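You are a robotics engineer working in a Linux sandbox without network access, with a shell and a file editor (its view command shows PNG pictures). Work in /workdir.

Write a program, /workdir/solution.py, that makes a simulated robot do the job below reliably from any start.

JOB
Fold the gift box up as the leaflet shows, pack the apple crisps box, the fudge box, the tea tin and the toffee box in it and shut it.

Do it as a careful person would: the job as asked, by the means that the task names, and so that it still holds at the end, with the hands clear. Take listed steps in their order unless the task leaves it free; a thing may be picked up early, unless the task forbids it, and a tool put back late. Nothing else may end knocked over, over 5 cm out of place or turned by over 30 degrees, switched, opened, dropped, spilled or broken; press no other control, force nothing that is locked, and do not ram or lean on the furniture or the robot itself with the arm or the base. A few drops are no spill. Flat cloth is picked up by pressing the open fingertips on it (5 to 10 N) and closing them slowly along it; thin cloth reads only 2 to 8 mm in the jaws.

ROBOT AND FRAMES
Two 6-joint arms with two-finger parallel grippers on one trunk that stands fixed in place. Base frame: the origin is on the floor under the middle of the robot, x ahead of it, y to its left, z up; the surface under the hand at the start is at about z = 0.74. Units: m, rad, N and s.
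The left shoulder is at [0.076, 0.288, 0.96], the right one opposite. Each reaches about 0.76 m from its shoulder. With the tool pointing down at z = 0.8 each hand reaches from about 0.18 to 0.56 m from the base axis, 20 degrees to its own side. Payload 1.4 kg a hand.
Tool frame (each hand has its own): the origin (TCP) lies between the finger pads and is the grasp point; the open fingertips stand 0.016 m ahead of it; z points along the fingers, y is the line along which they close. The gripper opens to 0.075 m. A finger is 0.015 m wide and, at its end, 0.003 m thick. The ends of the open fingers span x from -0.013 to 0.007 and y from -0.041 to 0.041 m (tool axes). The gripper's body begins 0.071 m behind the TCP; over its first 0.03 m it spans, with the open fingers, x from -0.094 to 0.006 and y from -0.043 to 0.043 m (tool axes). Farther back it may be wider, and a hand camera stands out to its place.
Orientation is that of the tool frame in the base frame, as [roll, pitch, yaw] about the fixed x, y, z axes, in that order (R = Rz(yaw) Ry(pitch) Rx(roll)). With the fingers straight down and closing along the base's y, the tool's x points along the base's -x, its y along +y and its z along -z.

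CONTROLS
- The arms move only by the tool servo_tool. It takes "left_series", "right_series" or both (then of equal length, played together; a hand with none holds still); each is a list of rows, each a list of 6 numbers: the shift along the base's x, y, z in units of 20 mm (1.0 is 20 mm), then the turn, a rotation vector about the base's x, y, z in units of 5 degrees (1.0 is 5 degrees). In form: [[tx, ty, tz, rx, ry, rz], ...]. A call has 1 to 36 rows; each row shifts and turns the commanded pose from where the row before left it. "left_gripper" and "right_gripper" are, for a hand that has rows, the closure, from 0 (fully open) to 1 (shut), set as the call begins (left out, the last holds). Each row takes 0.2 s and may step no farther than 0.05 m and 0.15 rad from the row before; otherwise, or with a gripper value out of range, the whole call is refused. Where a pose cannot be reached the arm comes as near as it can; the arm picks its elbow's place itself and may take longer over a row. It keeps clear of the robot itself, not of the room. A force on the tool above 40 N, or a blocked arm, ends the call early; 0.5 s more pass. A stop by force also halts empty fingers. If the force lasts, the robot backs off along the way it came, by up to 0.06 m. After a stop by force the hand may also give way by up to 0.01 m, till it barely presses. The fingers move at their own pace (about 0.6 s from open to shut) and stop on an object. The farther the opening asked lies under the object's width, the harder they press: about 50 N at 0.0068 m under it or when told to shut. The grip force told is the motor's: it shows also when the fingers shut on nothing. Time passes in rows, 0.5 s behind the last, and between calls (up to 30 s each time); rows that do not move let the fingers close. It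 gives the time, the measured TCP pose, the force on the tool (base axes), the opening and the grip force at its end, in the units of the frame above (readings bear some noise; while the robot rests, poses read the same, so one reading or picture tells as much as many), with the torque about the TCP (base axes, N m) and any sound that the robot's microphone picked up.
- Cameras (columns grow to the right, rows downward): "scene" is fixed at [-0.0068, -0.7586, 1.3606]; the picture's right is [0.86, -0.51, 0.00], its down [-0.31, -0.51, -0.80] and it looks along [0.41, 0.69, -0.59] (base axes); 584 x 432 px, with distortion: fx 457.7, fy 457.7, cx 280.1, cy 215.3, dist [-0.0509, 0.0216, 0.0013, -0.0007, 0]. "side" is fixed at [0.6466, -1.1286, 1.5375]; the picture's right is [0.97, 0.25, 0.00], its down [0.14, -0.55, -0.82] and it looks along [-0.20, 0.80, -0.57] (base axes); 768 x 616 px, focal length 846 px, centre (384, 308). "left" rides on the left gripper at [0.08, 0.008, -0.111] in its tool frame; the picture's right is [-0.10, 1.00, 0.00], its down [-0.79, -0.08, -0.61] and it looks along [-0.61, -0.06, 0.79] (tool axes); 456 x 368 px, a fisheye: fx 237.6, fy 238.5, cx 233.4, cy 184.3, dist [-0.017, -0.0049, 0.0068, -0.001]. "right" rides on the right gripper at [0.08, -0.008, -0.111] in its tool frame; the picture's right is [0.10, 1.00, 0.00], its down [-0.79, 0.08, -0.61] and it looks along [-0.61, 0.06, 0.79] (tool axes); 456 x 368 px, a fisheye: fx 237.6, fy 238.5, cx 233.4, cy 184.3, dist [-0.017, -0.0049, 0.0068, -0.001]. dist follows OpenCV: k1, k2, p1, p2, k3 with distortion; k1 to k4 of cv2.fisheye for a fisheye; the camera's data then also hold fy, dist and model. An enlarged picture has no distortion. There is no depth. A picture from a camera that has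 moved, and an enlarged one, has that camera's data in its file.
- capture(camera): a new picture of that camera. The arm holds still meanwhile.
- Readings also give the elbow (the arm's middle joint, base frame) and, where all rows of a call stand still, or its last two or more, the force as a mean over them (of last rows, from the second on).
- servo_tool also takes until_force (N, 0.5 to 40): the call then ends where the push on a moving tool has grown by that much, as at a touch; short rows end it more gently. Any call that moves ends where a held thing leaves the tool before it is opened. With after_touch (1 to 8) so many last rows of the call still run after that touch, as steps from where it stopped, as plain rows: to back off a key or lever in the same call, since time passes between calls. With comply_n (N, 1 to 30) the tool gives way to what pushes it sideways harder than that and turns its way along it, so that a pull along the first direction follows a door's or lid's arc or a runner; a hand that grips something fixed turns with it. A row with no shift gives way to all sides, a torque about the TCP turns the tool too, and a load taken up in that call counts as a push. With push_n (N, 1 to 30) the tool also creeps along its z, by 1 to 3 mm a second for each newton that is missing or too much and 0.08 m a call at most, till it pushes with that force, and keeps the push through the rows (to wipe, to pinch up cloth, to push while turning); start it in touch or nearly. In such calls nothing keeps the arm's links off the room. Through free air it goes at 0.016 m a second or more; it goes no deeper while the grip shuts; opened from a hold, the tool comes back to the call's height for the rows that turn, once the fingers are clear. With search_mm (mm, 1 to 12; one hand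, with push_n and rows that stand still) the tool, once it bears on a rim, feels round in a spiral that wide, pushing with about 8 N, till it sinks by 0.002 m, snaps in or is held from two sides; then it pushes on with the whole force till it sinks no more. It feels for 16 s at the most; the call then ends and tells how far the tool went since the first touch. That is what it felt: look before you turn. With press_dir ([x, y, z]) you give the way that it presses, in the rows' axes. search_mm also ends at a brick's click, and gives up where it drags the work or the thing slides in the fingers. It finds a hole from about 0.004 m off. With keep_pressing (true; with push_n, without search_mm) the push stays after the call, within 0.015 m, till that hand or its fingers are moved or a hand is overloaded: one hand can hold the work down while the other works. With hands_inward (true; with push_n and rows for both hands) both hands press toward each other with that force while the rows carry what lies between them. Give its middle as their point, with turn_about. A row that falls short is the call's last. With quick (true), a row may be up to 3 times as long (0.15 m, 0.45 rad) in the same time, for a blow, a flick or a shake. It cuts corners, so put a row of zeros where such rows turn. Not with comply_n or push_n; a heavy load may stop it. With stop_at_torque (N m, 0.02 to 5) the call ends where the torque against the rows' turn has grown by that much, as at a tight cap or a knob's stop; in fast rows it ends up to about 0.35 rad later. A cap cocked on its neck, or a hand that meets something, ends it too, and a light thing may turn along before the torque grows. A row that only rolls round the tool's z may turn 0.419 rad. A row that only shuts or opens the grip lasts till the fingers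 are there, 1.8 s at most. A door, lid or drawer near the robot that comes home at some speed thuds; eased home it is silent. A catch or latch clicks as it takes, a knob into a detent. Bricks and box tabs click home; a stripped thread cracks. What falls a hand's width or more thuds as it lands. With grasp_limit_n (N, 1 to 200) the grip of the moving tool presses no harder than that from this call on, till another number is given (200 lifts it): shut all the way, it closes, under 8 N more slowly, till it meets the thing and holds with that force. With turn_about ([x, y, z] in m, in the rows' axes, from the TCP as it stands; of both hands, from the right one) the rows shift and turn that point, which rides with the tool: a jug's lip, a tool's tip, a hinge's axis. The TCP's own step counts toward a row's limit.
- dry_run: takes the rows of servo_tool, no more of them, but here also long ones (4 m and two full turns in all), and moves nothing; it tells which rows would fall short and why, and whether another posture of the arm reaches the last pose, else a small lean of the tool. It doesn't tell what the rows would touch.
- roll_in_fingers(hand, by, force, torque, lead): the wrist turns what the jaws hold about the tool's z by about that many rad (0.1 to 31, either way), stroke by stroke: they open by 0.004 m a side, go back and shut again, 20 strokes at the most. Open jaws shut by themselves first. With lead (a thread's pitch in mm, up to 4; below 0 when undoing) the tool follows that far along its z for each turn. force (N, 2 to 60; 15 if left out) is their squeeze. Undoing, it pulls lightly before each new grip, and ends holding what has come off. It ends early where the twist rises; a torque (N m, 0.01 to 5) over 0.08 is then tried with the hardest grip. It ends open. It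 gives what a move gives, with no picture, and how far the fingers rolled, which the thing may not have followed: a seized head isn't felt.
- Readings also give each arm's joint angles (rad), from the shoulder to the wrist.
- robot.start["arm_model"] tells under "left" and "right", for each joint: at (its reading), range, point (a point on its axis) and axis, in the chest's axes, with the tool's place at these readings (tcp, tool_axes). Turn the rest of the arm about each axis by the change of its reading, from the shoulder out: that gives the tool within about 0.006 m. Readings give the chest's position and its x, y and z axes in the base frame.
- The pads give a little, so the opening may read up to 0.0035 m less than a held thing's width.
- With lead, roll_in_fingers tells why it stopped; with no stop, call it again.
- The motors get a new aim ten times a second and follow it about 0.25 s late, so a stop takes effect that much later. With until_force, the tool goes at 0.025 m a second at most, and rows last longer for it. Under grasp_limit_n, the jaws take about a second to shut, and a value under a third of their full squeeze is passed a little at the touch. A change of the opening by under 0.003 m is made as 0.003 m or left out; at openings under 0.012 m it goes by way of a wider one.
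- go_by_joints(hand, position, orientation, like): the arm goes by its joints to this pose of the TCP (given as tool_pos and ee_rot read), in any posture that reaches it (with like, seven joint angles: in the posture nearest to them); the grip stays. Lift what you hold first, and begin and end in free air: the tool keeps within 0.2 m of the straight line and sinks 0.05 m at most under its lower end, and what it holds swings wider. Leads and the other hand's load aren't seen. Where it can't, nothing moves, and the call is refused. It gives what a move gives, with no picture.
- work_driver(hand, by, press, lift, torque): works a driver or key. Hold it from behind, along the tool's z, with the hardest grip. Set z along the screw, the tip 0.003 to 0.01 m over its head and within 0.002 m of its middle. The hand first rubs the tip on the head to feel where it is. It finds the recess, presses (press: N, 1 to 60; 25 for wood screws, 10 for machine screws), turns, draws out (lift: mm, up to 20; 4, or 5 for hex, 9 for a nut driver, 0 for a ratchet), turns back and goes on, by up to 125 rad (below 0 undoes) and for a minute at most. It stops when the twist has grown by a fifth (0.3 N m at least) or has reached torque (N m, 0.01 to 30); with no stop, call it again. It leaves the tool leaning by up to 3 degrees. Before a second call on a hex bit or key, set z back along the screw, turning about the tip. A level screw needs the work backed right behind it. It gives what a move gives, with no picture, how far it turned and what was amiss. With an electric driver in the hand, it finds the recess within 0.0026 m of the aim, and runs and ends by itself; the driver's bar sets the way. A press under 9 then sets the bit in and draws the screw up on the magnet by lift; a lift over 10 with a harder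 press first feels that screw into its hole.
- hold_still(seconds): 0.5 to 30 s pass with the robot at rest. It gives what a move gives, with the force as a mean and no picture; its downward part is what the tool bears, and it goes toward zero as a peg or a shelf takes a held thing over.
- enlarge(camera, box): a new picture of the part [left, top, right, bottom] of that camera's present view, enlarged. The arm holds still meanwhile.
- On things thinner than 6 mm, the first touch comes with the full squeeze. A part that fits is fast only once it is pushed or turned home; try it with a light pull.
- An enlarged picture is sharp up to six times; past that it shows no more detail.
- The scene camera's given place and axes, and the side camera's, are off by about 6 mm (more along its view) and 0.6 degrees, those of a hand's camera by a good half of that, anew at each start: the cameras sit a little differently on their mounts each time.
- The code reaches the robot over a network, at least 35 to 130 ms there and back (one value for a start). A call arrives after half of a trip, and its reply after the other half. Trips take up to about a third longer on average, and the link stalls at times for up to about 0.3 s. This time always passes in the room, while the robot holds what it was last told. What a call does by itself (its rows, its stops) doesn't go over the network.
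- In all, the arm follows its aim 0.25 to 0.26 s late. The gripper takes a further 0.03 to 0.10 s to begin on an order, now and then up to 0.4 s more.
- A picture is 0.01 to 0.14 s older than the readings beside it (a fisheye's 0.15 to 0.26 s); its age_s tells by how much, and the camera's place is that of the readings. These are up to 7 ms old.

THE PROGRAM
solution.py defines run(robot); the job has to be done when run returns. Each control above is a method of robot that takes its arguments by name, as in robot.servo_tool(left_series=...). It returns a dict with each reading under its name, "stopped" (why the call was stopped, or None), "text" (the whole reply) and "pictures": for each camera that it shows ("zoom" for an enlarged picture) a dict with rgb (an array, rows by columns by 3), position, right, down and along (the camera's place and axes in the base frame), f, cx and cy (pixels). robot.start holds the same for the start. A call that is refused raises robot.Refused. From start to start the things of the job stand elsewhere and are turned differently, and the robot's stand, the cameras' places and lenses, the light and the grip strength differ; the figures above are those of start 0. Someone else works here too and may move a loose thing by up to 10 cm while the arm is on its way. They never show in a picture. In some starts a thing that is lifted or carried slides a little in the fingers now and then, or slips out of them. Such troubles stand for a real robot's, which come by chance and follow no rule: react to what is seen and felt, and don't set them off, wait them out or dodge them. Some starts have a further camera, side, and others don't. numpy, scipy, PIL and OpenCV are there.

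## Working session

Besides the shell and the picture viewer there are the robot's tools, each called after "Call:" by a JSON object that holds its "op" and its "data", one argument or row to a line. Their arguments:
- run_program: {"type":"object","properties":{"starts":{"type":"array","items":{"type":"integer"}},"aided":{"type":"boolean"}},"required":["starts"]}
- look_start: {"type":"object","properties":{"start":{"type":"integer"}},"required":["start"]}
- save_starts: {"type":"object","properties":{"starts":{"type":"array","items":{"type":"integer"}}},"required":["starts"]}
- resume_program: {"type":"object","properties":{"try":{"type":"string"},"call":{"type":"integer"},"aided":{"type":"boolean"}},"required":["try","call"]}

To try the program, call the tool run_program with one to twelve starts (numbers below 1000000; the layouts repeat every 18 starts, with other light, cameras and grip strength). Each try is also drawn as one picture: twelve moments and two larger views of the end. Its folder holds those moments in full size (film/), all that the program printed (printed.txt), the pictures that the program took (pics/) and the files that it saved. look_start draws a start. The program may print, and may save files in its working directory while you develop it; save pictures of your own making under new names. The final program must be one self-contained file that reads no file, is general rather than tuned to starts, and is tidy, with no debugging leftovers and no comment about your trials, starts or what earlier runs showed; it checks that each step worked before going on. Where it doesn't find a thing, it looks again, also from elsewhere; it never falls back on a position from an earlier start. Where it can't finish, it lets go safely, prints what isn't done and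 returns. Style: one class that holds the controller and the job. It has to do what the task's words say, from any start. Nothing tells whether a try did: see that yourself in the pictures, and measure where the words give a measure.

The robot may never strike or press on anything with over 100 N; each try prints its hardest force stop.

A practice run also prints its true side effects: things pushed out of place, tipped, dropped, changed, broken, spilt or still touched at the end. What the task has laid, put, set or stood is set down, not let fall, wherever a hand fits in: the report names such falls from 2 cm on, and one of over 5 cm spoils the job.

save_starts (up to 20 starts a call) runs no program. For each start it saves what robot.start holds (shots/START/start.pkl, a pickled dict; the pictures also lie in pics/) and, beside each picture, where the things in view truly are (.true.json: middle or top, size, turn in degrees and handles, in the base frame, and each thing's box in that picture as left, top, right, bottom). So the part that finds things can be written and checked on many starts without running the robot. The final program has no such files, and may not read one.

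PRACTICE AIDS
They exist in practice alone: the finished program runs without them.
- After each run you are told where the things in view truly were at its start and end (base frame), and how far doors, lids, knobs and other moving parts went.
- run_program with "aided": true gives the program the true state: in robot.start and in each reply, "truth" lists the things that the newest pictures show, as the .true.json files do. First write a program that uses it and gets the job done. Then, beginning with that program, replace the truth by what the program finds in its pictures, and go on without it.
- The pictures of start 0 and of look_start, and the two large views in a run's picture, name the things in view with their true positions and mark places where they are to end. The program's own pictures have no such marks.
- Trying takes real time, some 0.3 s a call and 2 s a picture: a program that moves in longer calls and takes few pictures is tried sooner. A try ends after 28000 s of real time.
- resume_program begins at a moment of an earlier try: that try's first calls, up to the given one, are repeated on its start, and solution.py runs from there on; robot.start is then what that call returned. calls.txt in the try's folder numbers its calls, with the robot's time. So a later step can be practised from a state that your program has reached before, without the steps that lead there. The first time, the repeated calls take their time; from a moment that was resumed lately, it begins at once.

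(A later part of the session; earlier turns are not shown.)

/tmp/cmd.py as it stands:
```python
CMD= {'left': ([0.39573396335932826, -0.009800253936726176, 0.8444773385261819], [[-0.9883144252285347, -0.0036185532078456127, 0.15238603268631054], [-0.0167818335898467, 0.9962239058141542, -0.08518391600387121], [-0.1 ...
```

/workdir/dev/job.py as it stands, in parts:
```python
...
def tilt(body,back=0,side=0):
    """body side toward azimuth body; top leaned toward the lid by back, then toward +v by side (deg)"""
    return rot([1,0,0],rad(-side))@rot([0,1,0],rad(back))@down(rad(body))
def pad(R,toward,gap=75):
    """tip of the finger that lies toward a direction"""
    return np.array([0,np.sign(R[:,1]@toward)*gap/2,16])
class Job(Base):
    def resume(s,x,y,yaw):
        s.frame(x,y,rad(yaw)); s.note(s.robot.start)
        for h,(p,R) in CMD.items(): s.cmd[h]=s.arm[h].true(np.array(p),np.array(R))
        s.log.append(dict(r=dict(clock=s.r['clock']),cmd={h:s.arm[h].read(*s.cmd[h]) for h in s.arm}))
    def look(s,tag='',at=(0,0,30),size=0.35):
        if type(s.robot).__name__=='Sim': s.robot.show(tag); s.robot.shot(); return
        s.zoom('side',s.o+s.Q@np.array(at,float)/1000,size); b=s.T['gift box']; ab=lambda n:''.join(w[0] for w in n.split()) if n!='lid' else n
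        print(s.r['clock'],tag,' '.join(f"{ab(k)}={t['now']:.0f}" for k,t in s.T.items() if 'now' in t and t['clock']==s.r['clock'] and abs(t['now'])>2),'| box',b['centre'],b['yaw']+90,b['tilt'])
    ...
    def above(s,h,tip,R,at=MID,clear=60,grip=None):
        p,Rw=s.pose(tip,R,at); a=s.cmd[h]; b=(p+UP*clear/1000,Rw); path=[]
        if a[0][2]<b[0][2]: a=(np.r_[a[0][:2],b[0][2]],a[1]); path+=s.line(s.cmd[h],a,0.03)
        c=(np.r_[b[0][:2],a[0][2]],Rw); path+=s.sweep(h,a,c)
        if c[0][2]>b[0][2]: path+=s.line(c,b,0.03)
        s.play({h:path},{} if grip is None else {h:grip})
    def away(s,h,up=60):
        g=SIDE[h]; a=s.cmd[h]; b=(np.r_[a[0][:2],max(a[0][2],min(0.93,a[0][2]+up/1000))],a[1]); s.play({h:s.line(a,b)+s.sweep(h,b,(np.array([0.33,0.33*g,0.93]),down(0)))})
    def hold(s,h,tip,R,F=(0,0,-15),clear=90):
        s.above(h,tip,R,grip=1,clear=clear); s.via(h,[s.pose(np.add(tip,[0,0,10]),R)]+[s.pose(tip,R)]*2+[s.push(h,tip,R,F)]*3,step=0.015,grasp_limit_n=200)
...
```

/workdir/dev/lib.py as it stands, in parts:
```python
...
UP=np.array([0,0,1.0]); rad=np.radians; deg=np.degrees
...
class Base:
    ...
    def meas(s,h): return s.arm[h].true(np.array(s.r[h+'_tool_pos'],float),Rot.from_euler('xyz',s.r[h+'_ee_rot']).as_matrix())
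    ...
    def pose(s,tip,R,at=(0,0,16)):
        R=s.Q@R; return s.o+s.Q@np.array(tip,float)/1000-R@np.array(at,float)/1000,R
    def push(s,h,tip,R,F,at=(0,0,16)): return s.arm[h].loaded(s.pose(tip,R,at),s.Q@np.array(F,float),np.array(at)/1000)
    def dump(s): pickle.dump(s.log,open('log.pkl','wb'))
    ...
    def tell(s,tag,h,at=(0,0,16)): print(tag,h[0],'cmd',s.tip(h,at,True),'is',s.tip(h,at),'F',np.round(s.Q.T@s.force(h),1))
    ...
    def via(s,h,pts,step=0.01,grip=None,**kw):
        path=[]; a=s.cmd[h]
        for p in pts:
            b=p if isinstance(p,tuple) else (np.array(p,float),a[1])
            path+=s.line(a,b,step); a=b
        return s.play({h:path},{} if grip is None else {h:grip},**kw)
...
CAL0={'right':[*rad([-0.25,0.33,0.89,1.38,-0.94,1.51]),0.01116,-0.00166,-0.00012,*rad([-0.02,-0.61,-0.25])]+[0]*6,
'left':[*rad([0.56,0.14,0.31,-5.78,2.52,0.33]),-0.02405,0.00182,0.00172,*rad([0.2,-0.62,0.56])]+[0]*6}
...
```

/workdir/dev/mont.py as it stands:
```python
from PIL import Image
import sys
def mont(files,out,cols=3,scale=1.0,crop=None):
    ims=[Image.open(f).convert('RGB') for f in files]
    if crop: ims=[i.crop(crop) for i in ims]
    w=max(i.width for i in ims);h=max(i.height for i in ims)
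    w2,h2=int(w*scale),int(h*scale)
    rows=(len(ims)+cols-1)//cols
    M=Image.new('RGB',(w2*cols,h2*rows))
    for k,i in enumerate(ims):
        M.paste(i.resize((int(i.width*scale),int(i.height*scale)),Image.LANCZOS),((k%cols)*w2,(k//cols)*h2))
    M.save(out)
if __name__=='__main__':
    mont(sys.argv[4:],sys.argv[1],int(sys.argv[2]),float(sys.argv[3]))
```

View /workdir/pics/m.png

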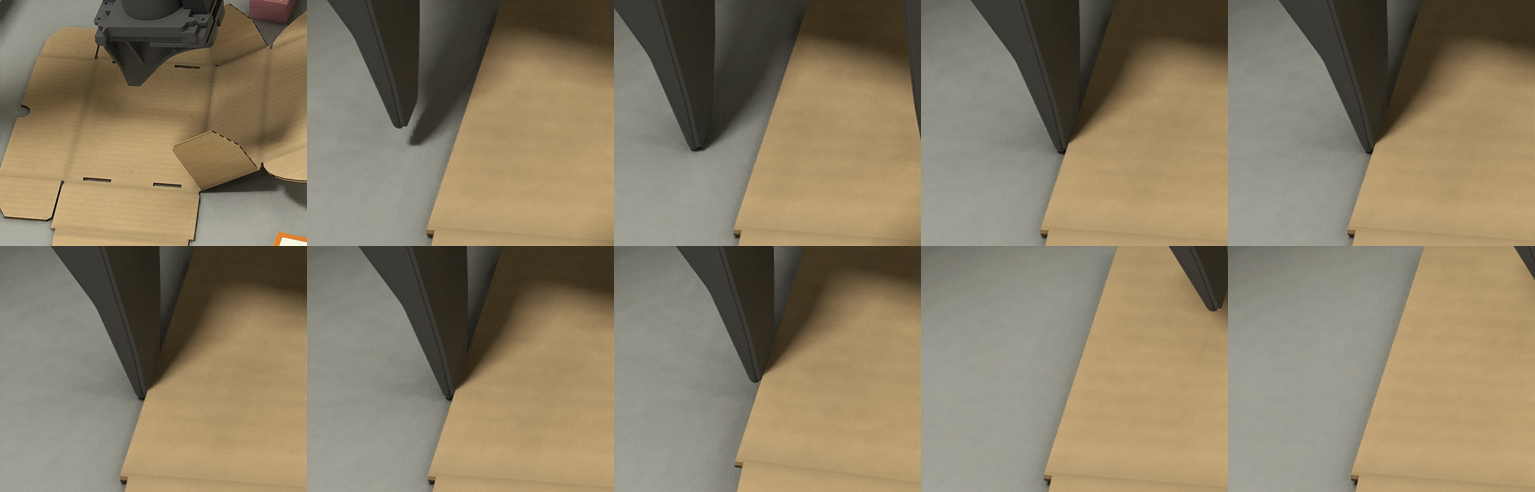

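```bash
cd /workdir; cat dev/lib.py
```

```text
import numpy as np, cv2, pickle
from scipy.spatial.transform import Rotation as Rot
np.set_printoptions(precision=4,suppress=True,linewidth=200)
UP=np.array([0,0,1.0]); rad=np.radians; deg=np.degrees
def unit(v):
    v=np.asarray(v,float); return v/np.linalg.norm(v)
def rot(axis,a): return Rot.from_rotvec(unit(axis)*a).as_matrix()
def rvec(R): return Rot.from_matrix(R).as_rotvec()
def orient(z,x):
    z=unit(z); x=unit(np.asarray(x,float)-z*np.dot(x,z)); return np.stack([x,np.cross(z,x),z],1)
def down(yaw): return orient(-UP,[-np.cos(yaw),-np.sin(yaw),0])
def wrap(a): return (a+np.pi)%(2*np.pi)-np.pi
LO=np.array([-2.58,-1.535,0.0,-1.294,-1.535,-2.059]); HI=np.array([2.58,2.059,2.81,1.776,1.535,2.059])
class Arm:
    """closed-form model in own angles: heading, shoulder (from vertical), elbow bend, wrist pitch, wrist yaw, roll"""
    L1,L2,L3=0.264,0.2523,0.074
    W=np.array([-0.0444,0,-0.166])
    def __init__(s,name):
        s.name=name; s.sg=1 if name=='left' else -1
        s.base=np.array([0.06,0.3*s.sg,0.96]); s.x=np.zeros(18); s.tamed=0
    K=np.array([80,80,80,10,10,10.])
    def jac(s,q,at):
        pts,ax,p,R=s.frames(q); c=p+R@at
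        return np.array([np.r_[np.cross(a,c-b),a] for a,b in zip(ax,pts)]).T
    def loaded(s,pose,F,at):
        q=s.ik(*pose)[0]; return s.fk(q+s.jac(q,at)[:3].T@F/s.K)
    def true(s,p,R):
        p,R=s.fk(s.ik(p,R)[0]+s.x[:6]); B=Rot.from_rotvec(s.x[9:12]).as_matrix()
        return s.base+B@(p-s.base)+s.x[6:9],B@R
    def read(s,p,R):
        B=Rot.from_rotvec(s.x[9:12]).as_matrix()
        q,m=s.ik(s.base+B.T@(p-s.x[6:9]-s.base),B.T@R)
        return s.fk(q-s.x[:6])
    def frames(s,q):
        Rh=rot(UP,q[0]); Y=[0,1,0]
        p2=s.base+Rh[:,0]*0.02
        p3=p2+Rh@rot(Y,q[1])@UP*s.L1
        p4=p3+Rh@rot(Y,q[1]+q[2])@UP*s.L2
        R4=Rh@rot(Y,q[1]+q[2]+q[3]); w=p4+R4[:,2]*s.L3
        R5=R4@rot([1,0,0],q[4]); R=R5@rot(UP,q[5])
        return [s.base,p2,p3,p4,w,w],[UP,Rh[:,1],Rh[:,1],Rh[:,1],R4[:,0],R5[:,2]],w-R@s.W,R
    def fk(s,q): return s.frames(q)[2:]
    def ik(s,p,R):
        w=p+R@s.W-s.base; h=np.arctan2(w[1],w[0]); Q=rot(UP,-h)@R; z=Q[:,2]
        q5=-np.arcsin(np.clip(z[1],-1,1)); t=np.arctan2(z[0],z[2])%(2*np.pi)
        M=(rot([0,1,0],t)@rot([1,0,0],q5)).T@Q; q6=np.arctan2(M[1,0],M[0,0])
        a=np.hypot(w[0],w[1])-0.02-s.L3*np.sin(t); b=w[2]-s.L3*np.cos(t); d=np.hypot(a,b)
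        c=(d*d-s.L1**2-s.L2**2)/(2*s.L1*s.L2); q3=np.arccos(np.clip(c,-1,1))
        q2=np.arctan2(a,b)-np.arctan2(s.L2*np.sin(q3),s.L1+s.L2*np.cos(q3))
        q=np.array([h,q2,q3,wrap(t-q2-q3),q5,q6])
        m=min(np.min(q-LO),np.min(HI-q),(s.L1+s.L2-d)*10)
        s.room=np.r_[q-LO,HI-q,(s.L1+s.L2-d)*10]
        return q,m
    HULL=np.array([[x,y,z] for x,ys,z in((.102,.026,-.1),(.102,.026,-.14),(-.095,.062,-.06),(.007,.062,-.06),(0,.04,.016)) for y in(-ys,ys)])
    def slack(s,p,R):
        s.ik(p,R); c=p+s.HULL@R.T
        return np.r_[s.room-0.04,10*np.maximum(c[:,0]-0.195,c[:,2]-0.86)]
    def tame(s,p,R):
        tip=p+R[:,2]*0.016; turn=lambda w:(lambda Q:(tip-Q[:,2]*0.016,Q))(Rot.from_rotvec(w).as_matrix()@R); w=np.zeros(3)
        for _ in range(30):
            g=s.slack(*turn(w)); bad=g<-0.002
            if not bad.any(): break
            J=np.array([(s.slack(*turn(w+d))-g)[bad]/0.01 for d in np.eye(3)*0.01]).T
            d=-J.T@np.linalg.solve(J@J.T+0.01*np.eye(len(J)),g[bad]); w=w+d*min(1,0.04/np.linalg.norm(d))
        s.tamed=max(s.tamed,deg(np.linalg.norm(w)))
        return turn(w)
class Base:
    def __init__(s,robot,cal={}):
        s.robot=robot; s.r=robot.start; s.arm={h:Arm(h) for h in('left','right')}
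        for h in cal: s.arm[h].x=np.array(cal[h])
        s.cmd={h:s.meas(h) for h in s.arm}; s.T={}; s.log=[]; s.cams=dict(robot.start.get('pictures',{}))
    def meas(s,h): return s.arm[h].true(np.array(s.r[h+'_tool_pos'],float),Rot.from_euler('xyz',s.r[h+'_ee_rot']).as_matrix())
    def frame(s,x,y,yaw): s.o=np.array([x,y,0.74]); s.Q=rot(UP,yaw); s.yaw=yaw
    def pose(s,tip,R,at=(0,0,16)):
        R=s.Q@R; return s.o+s.Q@np.array(tip,float)/1000-R@np.array(at,float)/1000,R
    def push(s,h,tip,R,F,at=(0,0,16)): return s.arm[h].loaded(s.pose(tip,R,at),s.Q@np.array(F,float),np.array(at)/1000)
    def dump(s): pickle.dump(s.log,open('log.pkl','wb'))
    def tip(s,h,at=(0,0,16),cmd=False):
        p,R=s.cmd[h] if cmd else s.meas(h); return np.round(s.Q.T@(p+R@np.array(at,float)/1000-s.o)*1000,1)
    def tell(s,tag,h,at=(0,0,16)): print(tag,h[0],'cmd',s.tip(h,at,True),'is',s.tip(h,at),'F',np.round(s.Q.T@s.force(h),1))
    def see(s,tip,size=0.3,cam='side',parts=()):
        s.zoom(cam,s.o+s.Q@np.array(tip,float)/1000,size)
        now={k:t['now'] for k,t in s.T.items() if 'now' in t and t['clock']==s.r['clock'] and abs(t['now'])>1}
        b=s.T['gift box']; print('   t',s.r['clock'],now,'box',b['centre'],b['yaw'],b['tilt'])
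    def force(s,h): return np.array(s.r.get(h+'_mean force',s.r[h+'_wrist_force']))
    def play(s,paths,grip={},**kw):
        for h in paths:
            A=s.arm[h]; out=[s.cmd[h]]; A.tamed=0
            for b in paths[h]: out+=s.line(out[-1],A.tame(*b),0.045,0.14)
            paths[h]=out[1:]
            if A.tamed>8: print('tamed',h,s.r['clock'],round(A.tamed))
        n=max(len(v) for v in paths.values())
        paths={h:list(v)+[v[-1]]*(n-len(v)) for h,v in paths.items()}
        for i in range(0,n,36):
            a=dict(kw)
            for h,v in paths.items():
                p,R=s.arm[h].read(*s.cmd[h]); rows=[]
                for b in v[i:i+36]:
                    p1,R1=s.arm[h].read(*b)
                    rows.append([float(x) for x in np.r_[(p1-p)/0.02,deg(rvec(R1@R.T))/5]]); p,R=p1,R1
                a[h+'_series']=rows; s.cmd[h]=b
                if h in grip and i==0: a[h+'_gripper']=float(grip[h])
            s.r=s.robot.servo_tool(**a)
            s.log.append(dict(r={k:v for k,v in s.r.items() if k not in('text','pictures')},cmd={h:s.arm[h].read(*s.cmd[h]) for h in s.arm}))
            odd=[l for l in s.r['text'].split('\n') if l and not l.startswith(('clock','left_','right_','chest','left joints','right joints'))]
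            if odd: print('TEXT',s.r['clock'],odd)
            for h in paths:
                if h+' hand out of reach' in s.r['text']: s.cmd[h]=s.meas(h)
            if s.r['stopped']:
                print('STOP',s.r['clock'],s.r['stopped'])
                for h in paths: s.cmd[h]=s.meas(h)
                return False
        return True
    def line(s,a,b,step=0.02,turn=0.12):
        rv=rvec(b[1]@a[1].T); n=int(max(1,np.ceil(np.linalg.norm(b[0]-a[0])/step),np.ceil(np.linalg.norm(rv)/turn)))
        return [(a[0]+(b[0]-a[0])*k/n,Rot.from_rotvec(rv*k/n).as_matrix()@a[1]) for k in range(1,n+1)]
    def sweep(s,h,a,b,step=0.035):
        A=s.arm[h]; a=A.tame(*a); b=A.tame(*b); q0,_=A.ik(*a); q1,m=A.ik(*b)
        n=int(max(1,np.ceil(np.linalg.norm(b[0]-a[0])/step)))
        while True:
            out=[(a[0]+(b[0]-a[0])*k/n,A.fk(q0+(q1-q0)*k/n)[1]) for k in range(1,n)]+[b]
            if max(np.linalg.norm(rvec(y[1]@x[1].T)) for x,y in zip([a]+out,out))<0.14: return out
            n+=1
    def go(s,h,p,R=None,step=0.02,grip=None,**kw):
        R=s.cmd[h][1] if R is None else R
        return s.play({h:s.line(s.cmd[h],(np.array(p,float),R),step)},{} if grip is None else {h:grip},**kw)
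    def travel(s,h,p,R,grip=None):
        return s.play({h:s.sweep(h,s.cmd[h],(np.array(p,float),R))},{} if grip is None else {h:grip})
    def via(s,h,pts,step=0.01,grip=None,**kw):
        path=[]; a=s.cmd[h]
        for p in pts:
            b=p if isinstance(p,tuple) else (np.array(p,float),a[1])
            path+=s.line(a,b,step); a=b
        return s.play({h:path},{} if grip is None else {h:grip},**kw)
    def grip(s,h,g,n=4,**kw): return s.play({h:[s.cmd[h]]*n},{h:g},**kw)
    def note(s,r):
        s.r={**s.r,**r}
        for t in r.get('truth') or []: s.T[t['name'].replace('gift box ','')]=dict(t,clock=s.r['clock'])
    def snap(s,cam):
        s.note(s.robot.capture(camera=cam)); return s.r['pictures'][cam]
    def zoom(s,cam,P,size):
        if cam not in s.cams: s.cams[cam]=s.snap(cam)
        c=s.cams[cam]
        d=np.array(P)-c['position']; z=d@c['along']; H,W=c['rgb'].shape[:2]
        x=c['cx']+c['f']*(d@c['right'])/z; y=c['cy']+c['f']*(d@c['down'])/z; w=c['f']*size/z/2; hh=w*H/W
        s.note(s.robot.enlarge(camera=cam,box=[int(max(0,x-w)),int(max(0,y-hh)),int(min(W,x+w)),int(min(H,y+hh))])); return s.r['pictures']['zoom']
    def park(s,h):
        return np.array([0.22,0.45*s.arm[h].sg,0.98]),down(0.6*s.arm[h].sg)
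CAL0={'right':[*rad([-0.25,0.33,0.89,1.38,-0.94,1.51]),0.01116,-0.00166,-0.00012,*rad([-0.02,-0.61,-0.25])]+[0]*6,
'left':[*rad([0.56,0.14,0.31,-5.78,2.52,0.33]),-0.02405,0.00182,0.00172,*rad([0.2,-0.62,0.56])]+[0]*6}
def tool(body,lean_to=0,lean=0):
    """box-frame orientation: body side toward azimuth body; the tool's top leans by lean toward azimuth lean_to (deg)"""
    a=rad(lean_to); return rot([-np.sin(a),np.cos(a),0],rad(lean))@down(rad(body))
```

```bash
cd /workdir; cat dev/job.py; cat dev/mk.sh; cat dev/e7.py dev/e8.py
```

```text
def sin(a): return np.sin(rad(a))
def cos(a): return np.cos(rad(a))
MID=np.array([0,0,16.]); OTHER={'left':'right','right':'left'}; SIDE={'left':1,'right':-1}
def tilt(body,back=0,side=0):
    """body side toward azimuth body; top leaned toward the lid by back, then toward +v by side (deg)"""
    return rot([1,0,0],rad(-side))@rot([0,1,0],rad(back))@down(rad(body))
def pad(R,toward,gap=75):
    """tip of the finger that lies toward a direction"""
    return np.array([0,np.sign(R[:,1]@toward)*gap/2,16])
class Job(Base):
    def resume(s,x,y,yaw):
        s.frame(x,y,rad(yaw)); s.note(s.robot.start)
        for h,(p,R) in CMD.items(): s.cmd[h]=s.arm[h].true(np.array(p),np.array(R))
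        s.log.append(dict(r=dict(clock=s.r['clock']),cmd={h:s.arm[h].read(*s.cmd[h]) for h in s.arm}))
    def look(s,tag='',at=(0,0,30),size=0.35):
        if type(s.robot).__name__=='Sim': s.robot.show(tag); s.robot.shot(); return
        s.zoom('side',s.o+s.Q@np.array(at,float)/1000,size); b=s.T['gift box']; ab=lambda n:''.join(w[0] for w in n.split()) if n!='lid' else n
        print(s.r['clock'],tag,' '.join(f"{ab(k)}={t['now']:.0f}" for k,t in s.T.items() if 'now' in t and t['clock']==s.r['clock'] and abs(t['now'])>2),'| box',b['centre'],b['yaw']+90,b['tilt'])
    def reframe(s):
        if type(s.robot).__name__=='Sim': s.note(s.robot.read())
        else: s.zoom('side',s.o,0.3)
        b=s.T['gift box']; s.frame(*b['centre'][:2],rad(b['yaw']+90))
    def above(s,h,tip,R,at=MID,clear=60,grip=None):
        p,Rw=s.pose(tip,R,at); a=s.cmd[h]; b=(p+UP*clear/1000,Rw); path=[]
        if a[0][2]<b[0][2]: a=(np.r_[a[0][:2],b[0][2]],a[1]); path+=s.line(s.cmd[h],a,0.03)
        c=(np.r_[b[0][:2],a[0][2]],Rw); path+=s.sweep(h,a,c)
        if c[0][2]>b[0][2]: path+=s.line(c,b,0.03)
        s.play({h:path},{} if grip is None else {h:grip})
    def away(s,h,up=60):
        g=SIDE[h]; a=s.cmd[h]; b=(np.r_[a[0][:2],max(a[0][2],min(0.93,a[0][2]+up/1000))],a[1]); s.play({h:s.line(a,b)+s.sweep(h,b,(np.array([0.33,0.33*g,0.93]),down(0)))})
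    def hold(s,h,tip,R,F=(0,0,-15),clear=90):
        s.above(h,tip,R,grip=1,clear=clear); s.via(h,[s.pose(np.add(tip,[0,0,10]),R)]+[s.pose(tip,R)]*2+[s.push(h,tip,R,F)]*3,step=0.015,grasp_limit_n=200)
    def unhold(s,h,tip,R,up=90):
        s.via(h,[s.pose(tip,R)]*2+[s.pose(np.add(tip,[0,0,up]),R)],step=0.015)
    def hold_wall(s,h,a0=44,press=15,a1=92,l0=0):
        """pinch the back ear, raise the back wall by it and press it on the base"""
        g=SIDE[h]
        def at(a): return np.array([61.5+38*cos(a)-37*sin(a),100*g,1.5+38*sin(a)+37*cos(a)])
        def R(a): return tilt(0,back=l0-(a-a0),side=-g*1.5*(a-a0)/(a1-a0))
        s.above(h,at(a0),R(a0),grip=0.45); s.via(h,[s.pose(at(a0),R(a0))]*3); s.grip(h,1,n=6,grasp_limit_n=200); s.look('pinched')
        s.play({h:[s.push(h,at(a),R(a),[0,0,-min(4,(a-a0)/4) if press else 0]) for a in np.linspace(a0,a1,int(a1-a0)//3)]+[s.push(h,at(a1),R(a1),[0,0,-f]) for f in np.linspace(5,press,6) if press]}); s.look('held')
        s.ear=(at,R)
    def drop_wall(s,h,a1,a2):
        at,R=s.ear; s.via(h,[s.pose(at(a),R(a)) for a in np.linspace(a1,a2,8)]); s.grip(h,0.5); s.via(h,[s.pose(at(a2)+70*UP-R(a2)[:,2]*20,R(a2))],step=0.02)
    def drag(s,x,y,yaw):
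        H={h:(np.array([0,72*g,4]),tilt(0,back=-12,side=10*g)) for h,g in SIDE.items()}
        for h in H: s.above(h,*H[h],grip=1,clear=90)
        s.play({h:s.line(s.cmd[h],s.pose(*H[h]))+[s.pose(*H[h])]+[s.push(h,*H[h],[0,0,-4])]*2 for h in H})
        a=np.array([*s.o[:2],s.yaw]); b=np.array([x,y,rad(yaw)]); n=int(np.linalg.norm((b-a)*[1,1,.1])/0.008)+2; paths={h:[] for h in H}; last=None
        for t in np.linspace(0,1,n):
            s.frame(*(a+(b-a)*t))
            for h in H:
                w=(b-a)[2]*np.cross(UP,s.Q@H[h][0]/1000)+np.r_[(b-a)[:2],0]; paths[h].append(s.push(h,*H[h],s.Q.T@unit(w)*2-4*UP))
        s.play(paths); s.play({h:[s.pose(*H[h])]*2+s.line(s.pose(*H[h]),s.pose(H[h][0]+90*UP,H[h][1])) for h in H})
    def front_ear(s,h,top=150):
        g=SIDE[h]; P=lambda a,z=38:np.array([-61.5+30*sin(a),g*(100+30*cos(a)),z]); R=lambda a:tilt(g*(90-max(a,6)))
        s.above(h,P(0),R(0),grip=0.35); s.via(h,[s.pose(P(0),R(0))]*2); s.grip(h,1,n=5,grasp_limit_n=20)
        s.via(h,[s.pose(P(a),R(a)) for a in range(5,top+1,5)]+[s.pose(P(top),R(top))]*2); s.look('ear')
        s.via(h,[s.pose(P(a),R(a)) for a in range(top,84,-6)]); s.grip(h,0.65,n=2); s.via(h,[s.pose(P(85,90),R(85))],step=0.02); s.look('ear')
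    def crease(s,h,hinge,out,length,top,R,r=42,N=5,gap=11,k=1,jaw=45):
        """lift a flat panel by the friction of one pad on its edge and fold it over to the angle top"""
        out=np.array(out,float); at=pad(R,out,jaw); P=lambda a,r:np.r_[hinge,0]+r*(out*cos(a)+UP*sin(a)); F=lambda a,n,t:-n*(out*cos(a)+UP*sin(a))+t*(UP*cos(a)-out*sin(a))
        s.above(h,P(0,length+gap)+2*UP,R,at,grip=1-jaw/75)
        s.via(h,[s.pose(P(0,length+gap)+2*UP,R,at)]*2+[s.push(h,P(0,length+gap),R,-2*UP,at)]*2+[s.push(h,P(0,length),R,-2*UP,at)]+[s.push(h,P(0,length),R,-2*UP-N*out,at)]*3); s.tell('edge',h,at)
        s.via(h,[s.push(h,P(a,length),R,F(a,N-1,1.5),at) for a in range(0,57,4)],step=0.006); s.look('up')
        s.via(h,[s.pose(P(55,length)+8*out,R,at),s.pose(P(30,length+20),R,at),s.pose(P(3,length+14),R,at),s.pose(P(5,length),R,at)],step=0.012)
        s.via(h,[s.push(h,P(a,r+(length-r)*max(0,1-a/45)),R,F(a,0,k*(0.5+a/80)),at) for a in np.arange(10,top+1,5)]+[s.push(h,P(top,r),R,F(top,0,k*(0.5+top/80)),at)]*3,step=0.008); s.look('over')
        s.via(h,[s.pose(P(a,r+6)+5*out,R,at) for a in np.arange(top,60,-10)]+[s.pose(P(40,length+30),R,at)]); s.look('free')
    def roll_side(s,h):
        g=SIDE[h]; U=-10; R=lambda l:tilt(0,back=-25,side=l*g); P=lambda w,z:[U,w*g,z]; F=lambda w,z:[0,w*g,z]; at=lambda gap:pad(R(0),[0,-g,0],gap)
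        s.above(h,P(165,76),R(60),at(62),grip=1-62/75); s.via(h,[s.pose(P(165,76),R(60),at(62))])
        way=[(136,76,60,0,0),(115,78,60,-1,0),(98,78,60,-1.5,0),(82,76,52,-2,0),(68,68,40,-2,-1)]
        path=[s.push(h,P(w,z),R(l),F(fw,fz),at(62)) for w,z,l,fw,fz in way]
        for k in range(1,5): s.via(h,path[k-(k==1):k+1],step=0.008); s.look('roll')
        for gap,w,z,l,fw,fz in((48,66,52,28,-2,-3),(34,73,39,15,-2,-3),(22,84,32,5,-2,-3),(12,94,28,0,-2,-2)):
            s.via(h,[s.push(h,P(w,z),R(l),F(fw,fz),at(gap))]*2,grip=1-gap/75); s.look('close')
        s.grip(h,1); s.look('shut')
    def back_ears(s):
        for h,g in SIDE.items():
            o=OTHER[h]; H=([85,-42*g,4],tilt(0,back=-10,side=-16*g)); s.hold(o,*H)
            s.crease(h,[87,100*g],[0,g,0],57,158,tilt(0,back=-8,side=9*g)); s.away(h); s.unhold(o,*H); s.reframe()
    def raise_back(s):
        H=([-5,55,4],tilt(-80,side=25)); s.hold('left',*H); s.hold_wall('right',0,0,55,0); s.drop_wall('right',55,25); s.hold_wall('right',22,0,84,10); s.drop_wall('right',84,42); s.unhold('left',*H); s.look('raised'); s.reframe()
    def front(s):
        H=([28,55,4],tilt(0,side=18)); s.away('right'); s.hold('left',*H,F=(0,0,-22))
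        s.crease('right',[-61.5,-65],[-1,0,0],62.5,160,tilt(90,back=-9,side=-2),r=46,k=3,N=6); s.front_ear('right'); s.away('right'); s.unhold('left',*H); s.away('left'); s.reframe()
        H=([20,-62,4],tilt(0,side=-22)); s.hold('right',*H); s.front_ear('left'); s.away('left'); s.unhold('right',*H); s.reframe()
    def crease_side(s,h,back):
        g=SIDE[h]; o=OTHER[h]; H=([-10,-45*g,4],tilt(0,back=back,side=-18*g)); s.away(h); s.hold(o,*H,F=(0,0,-20))
        s.crease(h,[-8,171*g],[0,g,0],62.5,145,tilt(0,back=back,side=9*g)); s.crease(h,[-12,103*g],[0,g,0],69,85,tilt(0,back=back,side=15*g),r=45,gap=25,k=1.7,jaw=75); s.away(h); s.unhold(o,*H); s.reframe()
#!/bin/bash
# mk.sh eN [run call]  -> solution.py ; with run+call, embeds the commanded poses at that call as CMD
cd /workdir
python3 - "$2" "$3" > /tmp/cmd.py <<'EOF2'
import sys,pickle
run,call=sys.argv[1:3]
if run:
    t=[float(l.split()[1]) for l in open(f'runs/{run}/calls.txt') if l.split()[0]==call][0]
    L=[l for l in pickle.load(open(f'runs/{run}/log.pkl','rb')) if l['r']['clock']<=t+0.06]
    print('CMD=',{h:(v[0].tolist(),v[1].tolist()) for h,v in L[-1]['cmd'].items()})
else: print('CMD={}')
EOF2
cat dev/lib.py /tmp/cmd.py dev/job.py dev/$1.py > solution.py; python3 -m py_compile solution.py
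def run(robot,cal=CAL0):
    s=Job(robot,cal); s.note(robot.start); s.frame(0.342,-0.112,rad(15.6))
    s.away('right'); s.away('left'); s.back_ears(); s.raise_back(); s.drag(.395,-0.095,0); s.look('dragged'); s.reframe(); s.front(); s.dump()
    return s
def run(robot,cal=CAL0):
    s=Job(robot,cal); s.resume(.383,-.099,7.4); h='right'
    H=([28,55,4],tilt(0,side=18)); s.away('right'); s.hold('left',*H,F=(0,0,-22))
    R=tilt(90,back=-7); at=pad(R,[-1,0,0],55); P=lambda u,z=0:[u,-65,z]
    s.above(h,P(-134,2),R,at,grip=1-55/75)
    def st(tag,poses,pic=False):
        s.via(h,poses+poses[-1:]); s.tell(tag,h,at); print('    lean',np.round(deg(s.Q.T@s.meas(h)[1][:,2])[:2],1))
        if pic: s.look(tag,P(-120,8),0.07)
    st('free',[s.pose(P(-134,2),R,at)],True)
    st('dn2',[s.push(h,P(-134),R,[0,0,-2],at)])
    st('dn6',[s.push(h,P(-134),R,[0,0,-6],at)],True)
    st('dn2',[s.push(h,P(-134),R,[0,0,-2],at)])
    st('in0',[s.push(h,P(-124),R,[0,0,-2],at)])
    for n in(2,4,6): st('in%d'%n,[s.push(h,P(-124),R,[n,0,-3],at)],True)
    for z in(0,5,10,20): st('up%d'%z,[s.push(h,P(-124+z*z/125,z),R,[5,0,0.5],at)],True)
    s.dump()
```

```bash
cd /workdir; cat runs/015_start0/printed.txt | head -50; cat dev/last.sh; ls runs/015_start0/pics | tail -20; bash dev/last.sh 4 0.5
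```

```text
free r cmd [-134.  -65.    2.] is [-133.8  -64.5    5.3] F [-0.9 -0.8  0.9]
    lean [7.  0.4]
145.1 free lbe=72 bw=30 | box [0.383, -0.099, 0.741] 7.0 0
dn2 r cmd [-136.   -64.7   -1.8] is [-135.3  -65.2    0.8] F [-0.3 -0.1  1.9]
    lean [6.8 0.3]
dn6 r cmd [-139.9  -64.1   -5.2] is [-136.9  -65.    -0.8] F [-0.2  0.6  4.5]
    lean [6.3 0.3]
147.3 dn6 lbe=72 bw=30 | box [0.383, -0.099, 0.741] 7.0 0
dn2 r cmd [-136.   -64.7   -1.8] is [-136.5  -65.5   -0.5] F [-0.1 -0.2  1. ]
    lean [6.4 0.2]
in0 r cmd [-126.1  -64.7   -1.9] is [-125.4  -64.9    0.2] F [-1.3  0.3  1.1]
    lean [6.7 0.4]
in2 r cmd [-110.3  -59.3   -0.4] is [-121.4  -65.5   -0.3] F [-2.1  0.7  1.1]
    lean [7.6 0.3]
150.5 in2 lbe=72 bw=30 | box [0.383, -0.099, 0.741] 7.0 0
in4 r cmd [-93.5 -54.2   3. ] is [-120.7  -65.3   -0.1] F [-5.8 -4.7  0.9]
    lean [7.8 0.1]
151.9 in4 lbe=72 bw=30 | box [0.383, -0.099, 0.741] 8.0 0
in6 r cmd [-76.8 -49.3   7.4] is [-119.2  -66.2    0.2] F [-4.6 -0.4  0.4]
    lean [ 7.9 -0. ]
153.2 in6 lbe=72 bw=30 | box [0.383, -0.099, 0.741] 8.0 0
up0 r cmd [-81.7 -52.4   8.9] is [-119.3  -66.3    0.6] F [-3.3 -1.3 -1.8]
    lean [ 8.1 -0.2]
154.3 up0 lbe=72 bw=30 | box [0.383, -0.099, 0.741] 8.0 0
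up5 r cmd [-81.7 -52.5  13.9] is [-119.1  -66.5    5. ] F [-4.1 -0.6 -1.9]
    lean [ 8.2 -0.2]
155.3 up5 lbe=72 bw=30 fw=4 | box [0.383, -0.099, 0.741] 8.0 0
up10 r cmd [-81.3 -52.7  18.9] is [-86.2 -51.8  19.1] F [-0.9  0.4 -0.2]
    lean [14.6  2.2]
156.4 up10 lbe=72 bw=30 | box [0.384, -0.099, 0.741] 8.0 0
up20 r cmd [-79.3 -53.   29.1] is [-81.  -52.   28.4] F [-0.   1.2 -1.1]
    lean [15.2  1.8]
157.7 up20 lbe=72 rbe=86 bw=30 | box [0.384, -0.099, 0.741] 8.0 0
#!/bin/bash
# usage: last.sh cols scale [glob]
cd /workdir; d=$(ls -d runs/* | tail -1); echo $d; date; python3 dev/mont.py pics/m.png $1 $2 $d/pics/${3:-*_zoom}.png
087_side.json
087_side.png
088_zoom.json
088_zoom.png
092_zoom.json
092_zoom.png
096_zoom.json
096_zoom.png
098_zoom.json
098_zoom.png
100_zoom.json
100_zoom.png
103_zoom.json
103_zoom.png
105_zoom.json
105_zoom.png
107_zoom.json
107_zoom.png
109_zoom.json
109_zoom.png
runs/015_start0
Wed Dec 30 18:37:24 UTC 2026
```

View /workdir/pics/m.png

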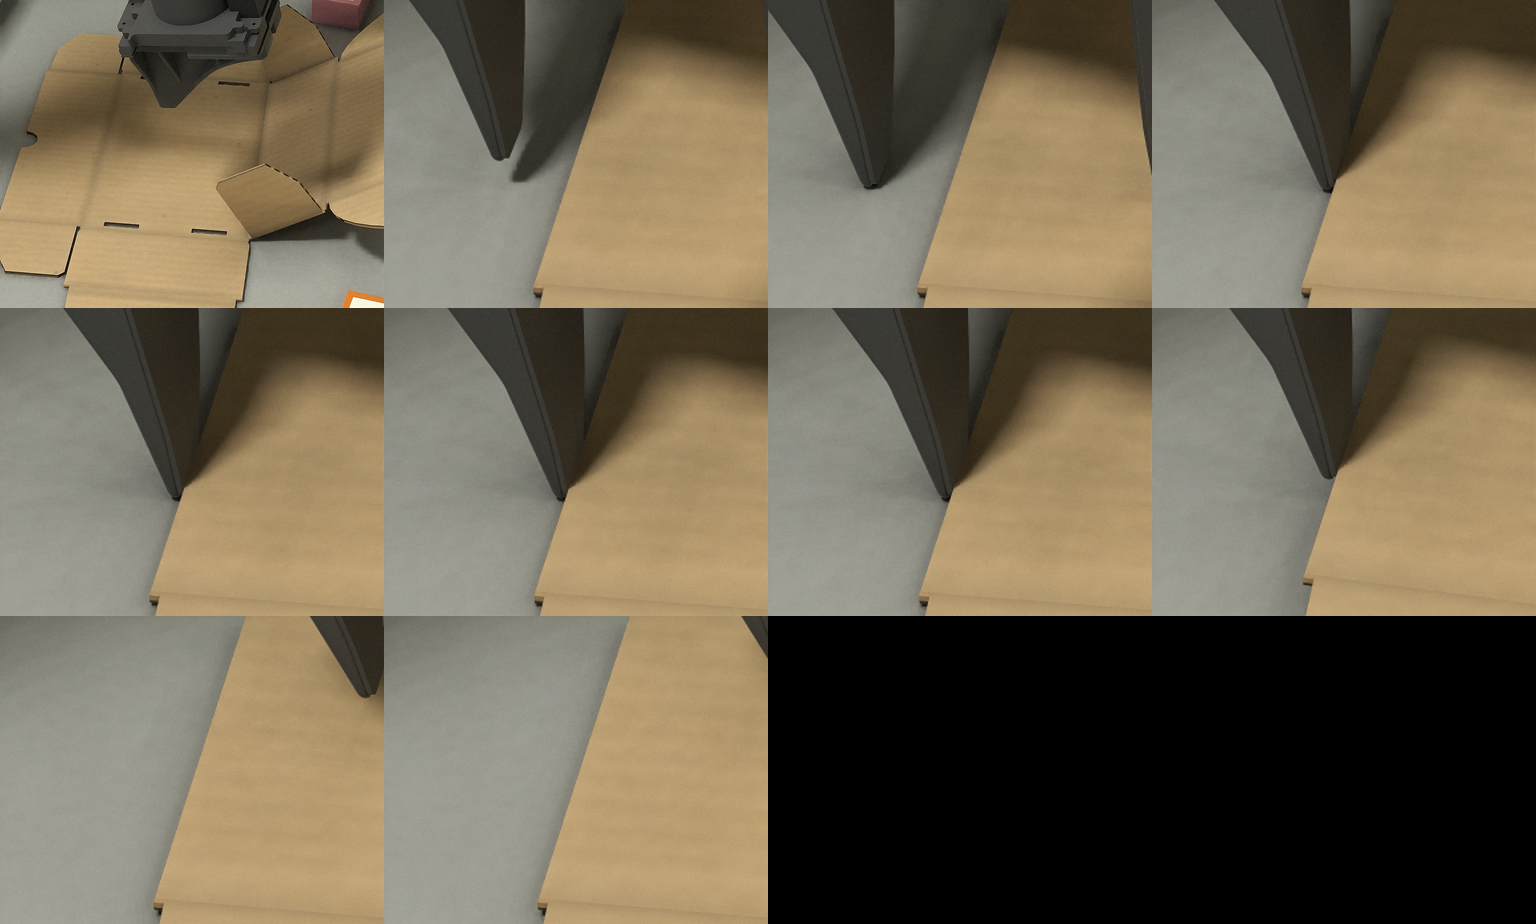

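```bash
cd /workdir; cat > dev/e9.py <<'EOF'
def run(robot,cal=CAL0):
    s=Job(robot,cal); s.resume(.383,-.099,7.4); h='right'
    H=([10,40,4],tilt(0,side=22)); s.away('right'); s.hold('left',*H,F=(0,0,-30))
    R=tilt(0,back=-10,side=-14); P=np.array([100.5,-52,26.])
    s.above(h,P+8*UP,R,grip=1,clear=80); s.via(h,[s.pose(P+8*UP,R)]*3); s.tell('free',h)
    for f in(0,1,2,3,4,6,8,6,4,2,0):
        s.via(h,[s.push(h,P,R,[0,0,-f])]*2); s.tell('f%d'%f,h)
        if f in(4,8): s.look('',P,0.2)
    s.via(h,[s.pose(P+80*UP,R)],step=0.02); s.look('free')
    R=tilt(90,back=2); at=pad(R,[-1,0,0],55); P=lambda u,z=0:[u,-55,z]
    s.above(h,P(-134,2),R,at,grip=1-55/75)
    def st(tag,poses,pic=False):
        s.via(h,poses+poses[-1:]); s.tell(tag,h,at); print('    lean',np.round(deg(s.Q.T@s.meas(h)[1][:,2])[:2],1))
        if pic: s.look(tag,P(-120,8),0.07)
    st('dn6',[s.pose(P(-134,2),R,at),s.push(h,P(-134),R,[0,0,-6],at)])
    st('in0',[s.push(h,P(-124),R,[0,0,-3],at)])
    st('in',[s.push(h,P(-121),R,[n,0,-4],at) for n in range(1,11)],True)
    st('up',[s.push(h,P(-121+z*z/125,z),R,[10,0,min(3,z)],at) for z in range(0,22,3)],True)
    s.dump()
EOF
bash dev/mk.sh e9 013_start0 60
```

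```text
(no output)
```

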